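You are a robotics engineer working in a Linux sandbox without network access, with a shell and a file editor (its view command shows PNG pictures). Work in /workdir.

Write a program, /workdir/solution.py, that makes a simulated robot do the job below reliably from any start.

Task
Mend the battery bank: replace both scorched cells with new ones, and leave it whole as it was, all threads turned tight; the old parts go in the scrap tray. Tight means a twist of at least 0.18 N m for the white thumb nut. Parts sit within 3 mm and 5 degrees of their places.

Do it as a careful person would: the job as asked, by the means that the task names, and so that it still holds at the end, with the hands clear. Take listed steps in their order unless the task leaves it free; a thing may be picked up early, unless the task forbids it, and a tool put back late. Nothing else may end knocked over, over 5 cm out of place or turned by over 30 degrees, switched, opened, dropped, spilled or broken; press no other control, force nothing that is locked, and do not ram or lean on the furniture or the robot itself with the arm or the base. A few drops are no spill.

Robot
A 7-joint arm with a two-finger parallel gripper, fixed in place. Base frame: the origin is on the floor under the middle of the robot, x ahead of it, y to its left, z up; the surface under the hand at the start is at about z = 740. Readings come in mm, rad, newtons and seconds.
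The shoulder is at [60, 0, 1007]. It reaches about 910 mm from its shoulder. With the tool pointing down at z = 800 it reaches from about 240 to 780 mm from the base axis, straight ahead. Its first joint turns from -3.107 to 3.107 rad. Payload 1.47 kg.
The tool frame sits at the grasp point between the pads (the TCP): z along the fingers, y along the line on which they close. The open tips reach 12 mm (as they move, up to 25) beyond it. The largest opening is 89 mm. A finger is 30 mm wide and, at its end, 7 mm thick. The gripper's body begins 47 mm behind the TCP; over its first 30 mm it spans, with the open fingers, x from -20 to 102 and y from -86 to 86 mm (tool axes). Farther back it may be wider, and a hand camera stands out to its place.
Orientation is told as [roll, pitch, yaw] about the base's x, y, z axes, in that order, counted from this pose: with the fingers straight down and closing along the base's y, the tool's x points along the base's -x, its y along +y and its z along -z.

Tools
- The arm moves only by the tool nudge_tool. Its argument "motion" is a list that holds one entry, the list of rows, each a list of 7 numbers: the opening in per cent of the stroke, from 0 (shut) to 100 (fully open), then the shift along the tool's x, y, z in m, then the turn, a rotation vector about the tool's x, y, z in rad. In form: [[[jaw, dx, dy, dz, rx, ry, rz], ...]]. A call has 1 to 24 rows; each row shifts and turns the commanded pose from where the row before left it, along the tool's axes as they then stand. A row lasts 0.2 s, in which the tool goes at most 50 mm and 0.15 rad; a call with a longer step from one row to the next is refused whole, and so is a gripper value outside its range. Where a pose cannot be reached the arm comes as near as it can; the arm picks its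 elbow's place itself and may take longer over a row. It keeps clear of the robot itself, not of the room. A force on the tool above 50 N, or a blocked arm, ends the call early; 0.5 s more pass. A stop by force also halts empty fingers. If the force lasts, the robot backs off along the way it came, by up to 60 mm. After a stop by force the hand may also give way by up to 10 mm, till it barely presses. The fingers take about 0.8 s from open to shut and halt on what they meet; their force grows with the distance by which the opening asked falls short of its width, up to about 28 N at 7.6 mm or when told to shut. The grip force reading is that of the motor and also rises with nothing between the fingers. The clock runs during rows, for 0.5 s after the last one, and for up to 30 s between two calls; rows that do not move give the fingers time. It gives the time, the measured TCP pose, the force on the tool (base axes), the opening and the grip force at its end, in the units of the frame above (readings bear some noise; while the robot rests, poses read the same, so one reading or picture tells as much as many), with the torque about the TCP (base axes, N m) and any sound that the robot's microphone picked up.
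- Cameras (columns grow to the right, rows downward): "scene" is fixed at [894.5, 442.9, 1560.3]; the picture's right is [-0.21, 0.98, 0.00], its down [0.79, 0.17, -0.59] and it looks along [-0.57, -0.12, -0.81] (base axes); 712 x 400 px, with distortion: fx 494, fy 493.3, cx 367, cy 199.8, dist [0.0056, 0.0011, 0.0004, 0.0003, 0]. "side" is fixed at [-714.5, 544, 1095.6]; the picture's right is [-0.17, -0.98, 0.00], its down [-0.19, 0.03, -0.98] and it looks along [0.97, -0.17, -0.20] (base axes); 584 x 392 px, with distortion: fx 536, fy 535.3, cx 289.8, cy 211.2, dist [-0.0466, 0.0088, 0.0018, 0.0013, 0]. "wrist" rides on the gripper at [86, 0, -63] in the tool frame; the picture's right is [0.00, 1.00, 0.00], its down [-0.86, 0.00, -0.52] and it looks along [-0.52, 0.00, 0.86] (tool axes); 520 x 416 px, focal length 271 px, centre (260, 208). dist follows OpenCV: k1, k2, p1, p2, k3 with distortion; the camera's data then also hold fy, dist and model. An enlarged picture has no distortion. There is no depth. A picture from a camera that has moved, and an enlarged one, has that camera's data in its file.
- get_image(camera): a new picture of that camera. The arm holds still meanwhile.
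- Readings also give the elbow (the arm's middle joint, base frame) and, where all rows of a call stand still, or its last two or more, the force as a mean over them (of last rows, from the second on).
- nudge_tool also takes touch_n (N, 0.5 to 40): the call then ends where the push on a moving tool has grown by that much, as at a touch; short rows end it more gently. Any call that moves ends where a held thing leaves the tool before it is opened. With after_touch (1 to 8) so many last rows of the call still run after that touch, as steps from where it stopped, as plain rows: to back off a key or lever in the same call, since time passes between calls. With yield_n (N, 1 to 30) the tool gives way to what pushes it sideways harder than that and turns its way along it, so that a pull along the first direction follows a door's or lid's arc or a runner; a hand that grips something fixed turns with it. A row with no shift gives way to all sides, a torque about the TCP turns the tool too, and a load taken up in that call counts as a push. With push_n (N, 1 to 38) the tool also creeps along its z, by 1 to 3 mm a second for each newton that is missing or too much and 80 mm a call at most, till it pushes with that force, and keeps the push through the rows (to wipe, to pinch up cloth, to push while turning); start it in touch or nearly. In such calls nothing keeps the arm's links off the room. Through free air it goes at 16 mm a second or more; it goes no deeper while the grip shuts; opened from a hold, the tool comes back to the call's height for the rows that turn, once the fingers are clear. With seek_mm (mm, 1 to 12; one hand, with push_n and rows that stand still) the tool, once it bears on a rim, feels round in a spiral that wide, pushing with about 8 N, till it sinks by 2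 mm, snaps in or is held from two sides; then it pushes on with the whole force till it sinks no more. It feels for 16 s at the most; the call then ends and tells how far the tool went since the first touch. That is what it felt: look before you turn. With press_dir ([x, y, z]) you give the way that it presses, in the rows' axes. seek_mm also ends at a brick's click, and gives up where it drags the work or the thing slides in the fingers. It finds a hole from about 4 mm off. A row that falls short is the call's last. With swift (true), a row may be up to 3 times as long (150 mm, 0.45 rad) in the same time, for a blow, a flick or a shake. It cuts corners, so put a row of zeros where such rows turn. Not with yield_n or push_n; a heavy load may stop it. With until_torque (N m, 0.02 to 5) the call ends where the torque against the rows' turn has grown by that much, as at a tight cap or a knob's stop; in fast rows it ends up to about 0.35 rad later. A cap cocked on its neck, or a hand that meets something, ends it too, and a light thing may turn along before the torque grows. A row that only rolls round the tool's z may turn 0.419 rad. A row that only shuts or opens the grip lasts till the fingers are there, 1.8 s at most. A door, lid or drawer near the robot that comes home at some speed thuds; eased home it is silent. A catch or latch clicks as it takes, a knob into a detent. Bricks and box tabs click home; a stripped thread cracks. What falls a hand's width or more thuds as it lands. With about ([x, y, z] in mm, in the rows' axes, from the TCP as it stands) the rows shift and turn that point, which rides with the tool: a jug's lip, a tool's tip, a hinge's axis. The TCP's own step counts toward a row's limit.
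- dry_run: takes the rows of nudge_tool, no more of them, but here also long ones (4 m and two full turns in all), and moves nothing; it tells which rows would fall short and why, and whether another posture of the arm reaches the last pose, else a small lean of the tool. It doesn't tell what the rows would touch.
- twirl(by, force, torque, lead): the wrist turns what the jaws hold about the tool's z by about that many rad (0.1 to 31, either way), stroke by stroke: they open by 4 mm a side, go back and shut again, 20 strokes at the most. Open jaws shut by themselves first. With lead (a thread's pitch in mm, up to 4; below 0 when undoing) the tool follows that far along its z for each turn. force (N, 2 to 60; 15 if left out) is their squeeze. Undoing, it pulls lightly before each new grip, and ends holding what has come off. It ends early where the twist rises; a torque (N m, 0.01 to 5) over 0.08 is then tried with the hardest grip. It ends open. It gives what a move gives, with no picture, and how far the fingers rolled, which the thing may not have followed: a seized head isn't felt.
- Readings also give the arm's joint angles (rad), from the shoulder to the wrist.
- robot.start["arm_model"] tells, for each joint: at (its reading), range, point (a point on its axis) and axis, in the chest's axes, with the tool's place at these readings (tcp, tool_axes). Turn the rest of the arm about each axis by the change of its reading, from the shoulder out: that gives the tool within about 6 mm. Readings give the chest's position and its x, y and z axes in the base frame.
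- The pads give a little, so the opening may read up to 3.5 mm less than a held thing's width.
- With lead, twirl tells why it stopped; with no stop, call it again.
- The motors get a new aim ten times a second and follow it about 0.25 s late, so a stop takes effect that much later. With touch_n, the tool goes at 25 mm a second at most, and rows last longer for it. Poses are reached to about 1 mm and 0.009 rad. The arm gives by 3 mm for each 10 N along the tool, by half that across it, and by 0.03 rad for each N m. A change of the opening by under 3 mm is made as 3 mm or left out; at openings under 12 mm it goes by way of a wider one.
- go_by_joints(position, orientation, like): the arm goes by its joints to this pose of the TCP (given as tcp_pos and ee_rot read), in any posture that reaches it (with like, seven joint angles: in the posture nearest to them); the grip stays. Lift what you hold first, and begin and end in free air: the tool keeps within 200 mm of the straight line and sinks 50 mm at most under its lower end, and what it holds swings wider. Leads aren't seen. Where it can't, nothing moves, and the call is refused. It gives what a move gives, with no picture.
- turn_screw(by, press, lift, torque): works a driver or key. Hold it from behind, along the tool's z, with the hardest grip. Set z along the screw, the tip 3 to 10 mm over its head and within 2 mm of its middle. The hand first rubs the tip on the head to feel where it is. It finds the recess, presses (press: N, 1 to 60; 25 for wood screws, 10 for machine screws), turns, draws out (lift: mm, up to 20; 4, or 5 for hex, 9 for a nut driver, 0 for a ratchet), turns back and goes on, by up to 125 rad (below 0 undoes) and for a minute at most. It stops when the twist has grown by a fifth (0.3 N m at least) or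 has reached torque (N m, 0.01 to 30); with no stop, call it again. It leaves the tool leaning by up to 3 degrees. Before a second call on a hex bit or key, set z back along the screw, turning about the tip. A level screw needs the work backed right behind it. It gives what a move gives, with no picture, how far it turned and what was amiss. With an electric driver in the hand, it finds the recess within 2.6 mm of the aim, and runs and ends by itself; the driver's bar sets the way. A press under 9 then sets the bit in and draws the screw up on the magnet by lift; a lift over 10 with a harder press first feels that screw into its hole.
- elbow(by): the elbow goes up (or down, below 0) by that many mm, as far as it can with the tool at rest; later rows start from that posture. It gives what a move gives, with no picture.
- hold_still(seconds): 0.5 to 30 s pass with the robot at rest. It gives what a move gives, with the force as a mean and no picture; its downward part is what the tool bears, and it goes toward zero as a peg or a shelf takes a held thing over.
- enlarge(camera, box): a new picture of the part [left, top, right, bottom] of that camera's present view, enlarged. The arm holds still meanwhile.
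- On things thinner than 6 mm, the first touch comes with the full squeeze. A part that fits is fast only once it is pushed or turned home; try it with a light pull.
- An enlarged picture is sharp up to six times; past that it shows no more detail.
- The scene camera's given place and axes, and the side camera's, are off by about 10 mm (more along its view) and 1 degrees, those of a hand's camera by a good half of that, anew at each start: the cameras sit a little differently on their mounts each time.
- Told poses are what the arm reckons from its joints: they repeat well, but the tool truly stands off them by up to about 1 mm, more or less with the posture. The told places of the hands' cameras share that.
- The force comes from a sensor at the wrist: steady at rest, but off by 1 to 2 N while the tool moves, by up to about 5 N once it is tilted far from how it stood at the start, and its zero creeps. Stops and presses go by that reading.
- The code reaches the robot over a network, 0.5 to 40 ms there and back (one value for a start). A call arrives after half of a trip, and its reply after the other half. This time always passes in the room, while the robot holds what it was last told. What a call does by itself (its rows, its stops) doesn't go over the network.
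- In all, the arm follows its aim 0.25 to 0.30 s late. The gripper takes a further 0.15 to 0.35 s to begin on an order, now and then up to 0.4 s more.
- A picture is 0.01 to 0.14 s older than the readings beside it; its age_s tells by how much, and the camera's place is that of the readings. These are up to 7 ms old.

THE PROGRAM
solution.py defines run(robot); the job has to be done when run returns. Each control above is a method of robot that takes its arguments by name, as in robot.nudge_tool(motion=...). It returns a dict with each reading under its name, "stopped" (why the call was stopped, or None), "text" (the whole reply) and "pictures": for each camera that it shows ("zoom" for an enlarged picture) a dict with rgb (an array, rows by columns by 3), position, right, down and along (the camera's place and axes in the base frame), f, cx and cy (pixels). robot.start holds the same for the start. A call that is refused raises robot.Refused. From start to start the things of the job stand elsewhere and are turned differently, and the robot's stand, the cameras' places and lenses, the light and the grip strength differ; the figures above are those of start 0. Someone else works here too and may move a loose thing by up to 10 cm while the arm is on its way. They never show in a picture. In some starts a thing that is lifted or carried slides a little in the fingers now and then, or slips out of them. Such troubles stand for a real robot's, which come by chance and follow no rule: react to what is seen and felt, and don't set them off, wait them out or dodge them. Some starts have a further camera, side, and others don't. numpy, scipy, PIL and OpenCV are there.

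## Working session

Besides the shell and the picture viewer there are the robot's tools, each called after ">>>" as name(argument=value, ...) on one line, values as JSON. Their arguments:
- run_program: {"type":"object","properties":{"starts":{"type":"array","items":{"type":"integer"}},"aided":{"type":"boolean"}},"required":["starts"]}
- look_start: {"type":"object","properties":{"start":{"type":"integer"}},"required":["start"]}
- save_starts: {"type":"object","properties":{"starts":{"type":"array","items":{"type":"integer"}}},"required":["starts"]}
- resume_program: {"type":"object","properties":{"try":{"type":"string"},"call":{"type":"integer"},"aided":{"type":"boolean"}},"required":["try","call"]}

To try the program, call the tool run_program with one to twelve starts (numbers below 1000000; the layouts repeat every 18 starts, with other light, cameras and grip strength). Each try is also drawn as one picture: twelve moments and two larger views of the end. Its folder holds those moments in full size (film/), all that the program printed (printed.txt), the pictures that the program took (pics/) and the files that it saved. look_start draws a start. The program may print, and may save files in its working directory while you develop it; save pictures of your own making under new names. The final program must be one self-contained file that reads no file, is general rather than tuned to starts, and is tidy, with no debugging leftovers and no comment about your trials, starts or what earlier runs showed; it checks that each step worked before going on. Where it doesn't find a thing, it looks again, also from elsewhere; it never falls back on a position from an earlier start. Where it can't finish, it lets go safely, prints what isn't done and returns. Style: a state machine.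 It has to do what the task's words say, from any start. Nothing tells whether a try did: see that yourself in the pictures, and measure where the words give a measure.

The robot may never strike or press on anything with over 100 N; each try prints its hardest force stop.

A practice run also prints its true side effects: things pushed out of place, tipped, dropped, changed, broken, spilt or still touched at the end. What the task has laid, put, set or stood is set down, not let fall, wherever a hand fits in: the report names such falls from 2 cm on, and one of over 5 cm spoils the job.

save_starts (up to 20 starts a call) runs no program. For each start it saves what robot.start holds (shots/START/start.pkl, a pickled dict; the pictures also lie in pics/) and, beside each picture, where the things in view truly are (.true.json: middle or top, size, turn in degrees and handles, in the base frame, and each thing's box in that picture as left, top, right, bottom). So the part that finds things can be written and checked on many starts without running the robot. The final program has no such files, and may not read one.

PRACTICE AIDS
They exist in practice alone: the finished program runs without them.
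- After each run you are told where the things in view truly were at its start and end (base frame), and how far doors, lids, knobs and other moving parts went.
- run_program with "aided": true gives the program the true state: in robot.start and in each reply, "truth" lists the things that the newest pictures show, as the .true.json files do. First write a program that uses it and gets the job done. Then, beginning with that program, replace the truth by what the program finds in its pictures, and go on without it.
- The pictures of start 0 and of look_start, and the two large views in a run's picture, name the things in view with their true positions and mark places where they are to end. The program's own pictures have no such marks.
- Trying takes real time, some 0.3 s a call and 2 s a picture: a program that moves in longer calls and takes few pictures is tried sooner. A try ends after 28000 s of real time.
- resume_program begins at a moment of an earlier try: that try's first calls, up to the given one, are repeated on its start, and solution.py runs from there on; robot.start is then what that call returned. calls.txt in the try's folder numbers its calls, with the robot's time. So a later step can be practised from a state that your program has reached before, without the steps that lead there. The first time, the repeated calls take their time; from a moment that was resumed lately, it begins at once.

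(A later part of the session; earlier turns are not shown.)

```bash
cd /workdir/runs; ls 026_start55 026_start55/film; sed -n 515,519p 026_start55/calls.txt | cut -c1-200; grep -n "joint [0-9] at\|out of reach" 02[2-6]*/log.txt | cut -d: -f1 | uniq -c; sed -n 668,790p 026_start55/log.txt | grep -v "FIT\|BELIEF\|TRUE" | cut -c1-210
```

```text
026_start55:
calls.txt
dumps.pkl
film
film.png
fits.pkl
log.txt
pics
printed.txt
solution.py
start.pkl

026_start55/film:
00_0s.png
01_38s.png
02_76s.png
03_119s.png
04_171s.png
05_241s.png
06_371s.png
07_514s.png
08_669s.png
09_785s.png
10_919s.png
11_1040s.png
515 669.1 s enlarge
516 669.9 s nudge_tool
517 671.3 s nudge_tool
518 672.1 s nudge_tool
519 672.9 s nudge_tool
     21 024_start50/log.txt
      9 026_start55/log.txt
     30 026_start61/log.txt
fit_cell #492 t641
make_handy #492 t641 new cell
pick #492 t641 new cell
  #493 t643 n1  p[169.7,-31.2,311.3] q7 0.11 F[-0.3,-0.2,-0.2] Mz0.00 gap32.0  
  #494 t646 n13  p[163.5,-114.9,119.9] q7 -1.33 F[0.2,-0.8,0.2] Mz0.00 gap32.0  
  #495 t647 n1  p[163.9,-114.8,120.0] q7 -1.32 F[0.3,-0.6,0.3] Mz0.00 gap32.0  
  #497 t648 n1  p[164.9,-115.6,120.3] q7 -1.33 F[0.1,-0.5,0.1] Mz0.00 gap32.0  
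  #498 t652 n18 touch_n=4.0 p[165.2,-115.5,50.0] q7 -1.28 F[0.3,-0.6,-0.1] Mz0.01 gap32.0  
  #499 t653 n1  p[165.0,-115.4,49.8] q7 -1.28 F[0.3,-0.5,0.0] Mz0.01 gap18.0  
  #500 t655 n7 touch_n=6.0 p[164.9,-115.3,74.9] q7 -1.29 F[0.1,-0.6,-0.6] Mz0.00 gap18.0  
insert #500 t655
  #501 t656 n2  p[164.8,-115.6,100.1] q7 -1.31 F[-0.1,-0.5,-0.6] Mz-0.01 gap18.0  
  #502 t658 n7  p[40.1,-72.0,100.0] q7 -1.06 F[0.3,-0.7,-0.6] Mz0.01 gap18.0  
  #503 t659 n3  p[39.8,-71.8,147.8] q7 -1.09 F[0.1,-0.6,-0.6] Mz0.00 gap18.0  
  #504 t661 n4  p[39.3,0.2,147.8] q7 -1.14 F[0.0,-0.6,-0.6] Mz0.01 gap18.0  
  #505 t661 n1  p[38.4,-0.5,126.3] q7 -1.12 F[-0.2,-0.6,-0.5] Mz0.00 gap18.0  
  #508 t662 n2  p[38.4,-0.3,107.7] q7 -1.12 F[0.2,-0.6,-0.5] Mz0.00 gap18.0  
  #509 t663 n1  p[39.2,0.3,107.7] q7 -1.12 F[0.0,-0.5,-0.6] Mz0.01 gap18.0  
  #510 t666 n9 touch_n=3.0 p[39.2,-0.3,75.7] q7 -1.10 F[-0.1,-0.6,0.3] Mz0.00 gap18.0 TOUCH 
  #512 t667 n1  p[39.3,-0.2,75.7] q7 -1.10 F[0.0,-0.6,-0.1] Mz0.01 gap32.0  
  #513 t669 n5  p[39.6,-0.3,145.8] q7 -1.14 F[0.0,-0.4,0.0] Mz-0.01 gap32.0  
fit_cell #515 t669
make_handy #515 t669 new cell
pick #515 t669 new cell
  #516 t670 n1  p[39.5,-0.2,146.2] q7 -1.14 F[0.1,-0.4,0.0] Mz0.00 gap32.0  
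  #517 t671 n4  p[-22.9,65.0,126.9] q7 -1.04 F[0.0,-0.6,-0.1] Mz0.02 gap32.0  out of reach, approached as far as the arm can: row 4 (row 4: joint 1 at its end (1 is at the shoulder); short by 30.0 mm and 0.0 ra
  #518 t672 n1  p[-22.5,65.2,127.3] q7 -1.04 F[-0.1,-0.4,-0.2] Mz0.00 gap32.0  out of reach, approached as far as the arm can: row 1 (row 1: joint 1 at its end (1 is at the shoulder); short by 30.0 mm and 0.0 r
  #519 t673 n1  p[-22.4,65.1,127.3] q7 -1.04 F[0.2,-0.5,0.1] Mz0.00 gap32.0  out of reach, approached as far as the arm can: row 1 (row 1: joint 1 at its end (1 is at the shoulder); short by 30.0 mm and 0.0 rad
PRINT fit_cell: the arm did not get to where it was sent
recover #519 t673
  #520 t674 n12 touch_n=8.0 p[-20.7,64.4,138.6] q7 -1.04 F[0.1,-0.6,-0.2] Mz-0.01 gap32.0  out of reach, approached as far as the arm can: row 4 (row 4: joint 1 at its end (1 is at the shoulder); short by 4.0 m
survey #520 t674
  #521 t675 n1  p[-20.7,64.5,138.6] q7 -1.04 F[0.0,-0.3,-0.2] Mz-0.01 gap32.0  
  #522 t676 n1  p[-20.6,64.0,145.2] q7 -1.03 F[0.0,-0.5,-0.1] Mz-0.02 gap32.0  out of reach, approached as far as the arm can: row 1 (row 1: joint 1 at its end (1 is at the shoulder); short by 27.0 mm and 0.0 r
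  #523 t677 n1  p[-20.0,64.6,148.7] q7 -1.04 F[0.1,-0.6,-0.2] Mz0.01 gap32.0  out of reach, approached as far as the arm can: row 1 (row 1: joint 1 at its end (1 is at the shoulder); short by 24.0 mm and 0.017 
PRINT recover: the arm did not get to where it was sent
recover #523 t677
  #524 t678 n12 touch_n=8.0 p[-17.2,64.2,160.6] q7 -1.07 F[0.1,-0.6,0.0] Mz0.00 gap32.0  out of reach, approached as far as the arm can: row 4 (row 4: joint 1 at its end (1 is at the shoulder); short by 4.0 mm 
survey #524 t678
  #525 t679 n1  p[-17.4,64.2,160.3] q7 -1.07 F[0.0,-0.5,-0.2] Mz0.00 gap32.0  
  #526 t680 n1  p[-16.9,63.7,168.0] q7 -1.06 F[0.1,-0.4,-0.1] Mz0.00 gap32.0  out of reach, approached as far as the arm can: row 1 (row 1: joint 1 at its end (1 is at the shoulder); short by 26.0 mm and 0.0 ra
  #527 t680 n1  p[-17.2,64.0,172.0] q7 -1.07 F[0.2,-0.5,-0.3] Mz0.00 gap32.0  out of reach, approached as far as the arm can: row 1 (row 1: joint 1 at its end (1 is at the shoulder); short by 22.0 mm and 0.017 
PRINT recover: the arm did not get to where it was sent
recover #527 t680
survey #527 t680
  #528 t684 n13  p[-109.3,-31.7,310.6] q7 0.89 F[0.1,-0.1,-0.7] Mz0.01 gap32.0  
  #529 t684 n1  p[-109.5,-31.7,311.8] q7 0.88 F[-0.4,-0.2,-0.4] Mz-0.01 gap32.0  
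  #530 t686 n1  p[-109.5,-31.4,311.8] q7 0.88 F[-0.2,-0.1,-0.4] Mz0.00 gap88.8  
  #541 t689 n8  p[169.9,-31.1,312.1] q7 0.28 F[-0.2,0.3,-0.5] Mz-0.02 gap88.8  
  #542 t690 n1  p[169.5,-31.1,312.4] q7 0.28 F[-0.4,0.2,-0.5] Mz-0.02 gap88.8  
  #544 t692 n6  p[30.7,78.7,311.2] q7 0.52 F[-0.2,0.0,-0.5] Mz-0.01 gap88.8  
  #545 t694 n1  p[29.7,79.6,311.1] q7 0.52 F[-0.3,0.1,-0.6] Mz-0.02 gap88.8  
  #547 t696 n7  p[29.5,-130.9,311.6] q7 0.59 F[-0.1,-0.1,-0.6] Mz0.00 gap88.8  
  #548 t697 n1  p[29.7,-130.9,312.1] q7 0.60 F[-0.3,0.1,-0.5] Mz-0.02 gap88.8  
```

View /workdir/runs/026_start55/film.png

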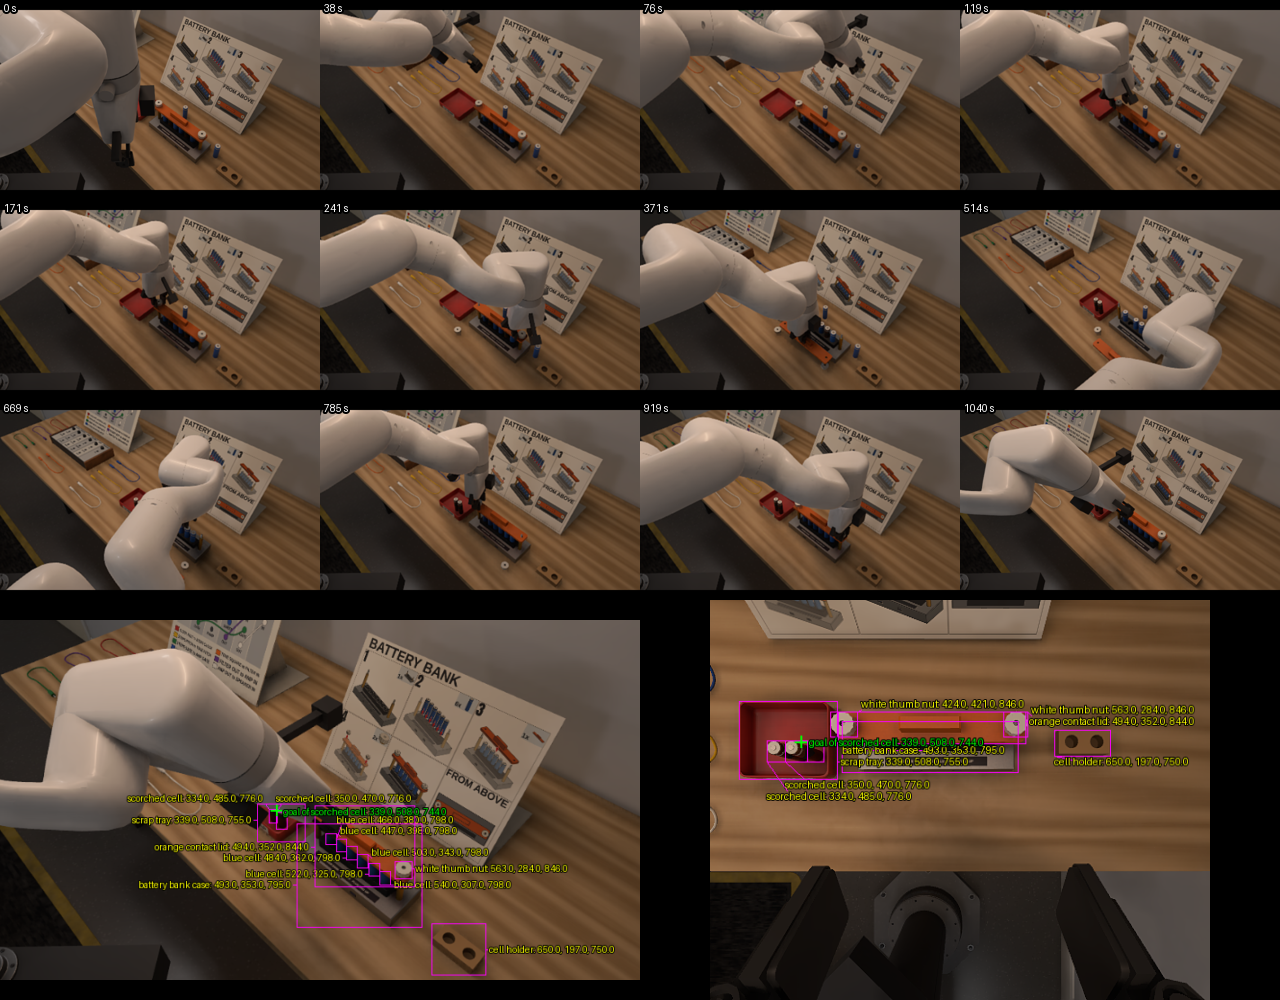

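```bash
cd /workdir/runs; grep -n "p\[1[67][09]\.[0-9],-3[012]\.[0-9],31[012]" 026_start55/log.txt | awk '{print $2,$3,$6,$7}' | tr '\n' ';'; echo; for r in 026_start52 026_start56 026_start57 026_start59 026_start60 025_start53 025_start54; do echo $r; grep "p\[1[67][09]\.[0-9],-3[012]\.[0-9],31[012]" $r/log.txt | awk '{print $2,$6}' | awk 'NR%3==1' | tr '\n' ';'; echo; done
```

```text
#40 t42 q7 -0.70;#49 t52 q7 -0.70;#58 t62 q7 -0.70;#153 t203 q7 -0.70;#162 t216 q7 -0.69;#163 t216 q7 -0.68;#164 t218 q7 -0.69;#242 t340 q7 -0.70;#243 t340 q7 -0.70;#253 t352 q7 -0.70;#254 t354 q7 -0.70;#348 t468 q7 -0.71;#349 t469 q7 -0.69;#358 t477 q7 -0.69;#359 t477 q7 -0.69;#410 t541 q7 0.05;#411 t542 q7 0.06;#420 t550 q7 0.07;#421 t550 q7 0.07;#490 t640 q7 0.11;#491 t641 q7 0.11;#493 t643 q7 0.11;#541 t689 q7 0.28;#542 t690 q7 0.28;#778 t1033 q7 -0.42;#779 t1034 q7 -0.42;
026_start52
t42 -0.39;t51 -0.38;t192 -0.32;t313 -0.39;t478 -0.24;t488 -0.18;t516 -0.05;
026_start56
t42 -0.14;t51 -0.18;t211 0.45;t228 0.47;t367 0.58;t444 0.61;t460 0.60;t506 0.66;t525 0.65;t534 0.66;t646 0.67;
026_start57
t46 -0.41;t443 -0.44;t561 -0.45;t920 -0.48;
026_start59
t43 -0.12;t54 -0.12;t210 -0.13;t221 -0.12;t347 -0.12;t360 -0.11;t560 -0.10;t610 -0.04;t1022 -0.07;
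026_start60
t41 -0.47;t55 -0.49;t203 -0.46;t223 -0.47;t233 -0.45;t384 -0.45;t397 -0.43;t583 -0.47;t775 -0.40;t797 -0.37;
025_start53
t43 -0.38;t53 -0.37;t206 -0.37;t220 -0.39;t464 -0.36;t476 -0.34;t548 -0.46;t563 -0.48;t573 -0.57;t655 -0.52;t666 -0.02;
025_start54
t39 -0.38;t51 -0.38;t67 -0.35;t85 -0.25;t469 -0.15;t481 -0.08;t571 -0.28;t680 -0.36;t691 -0.33;
```

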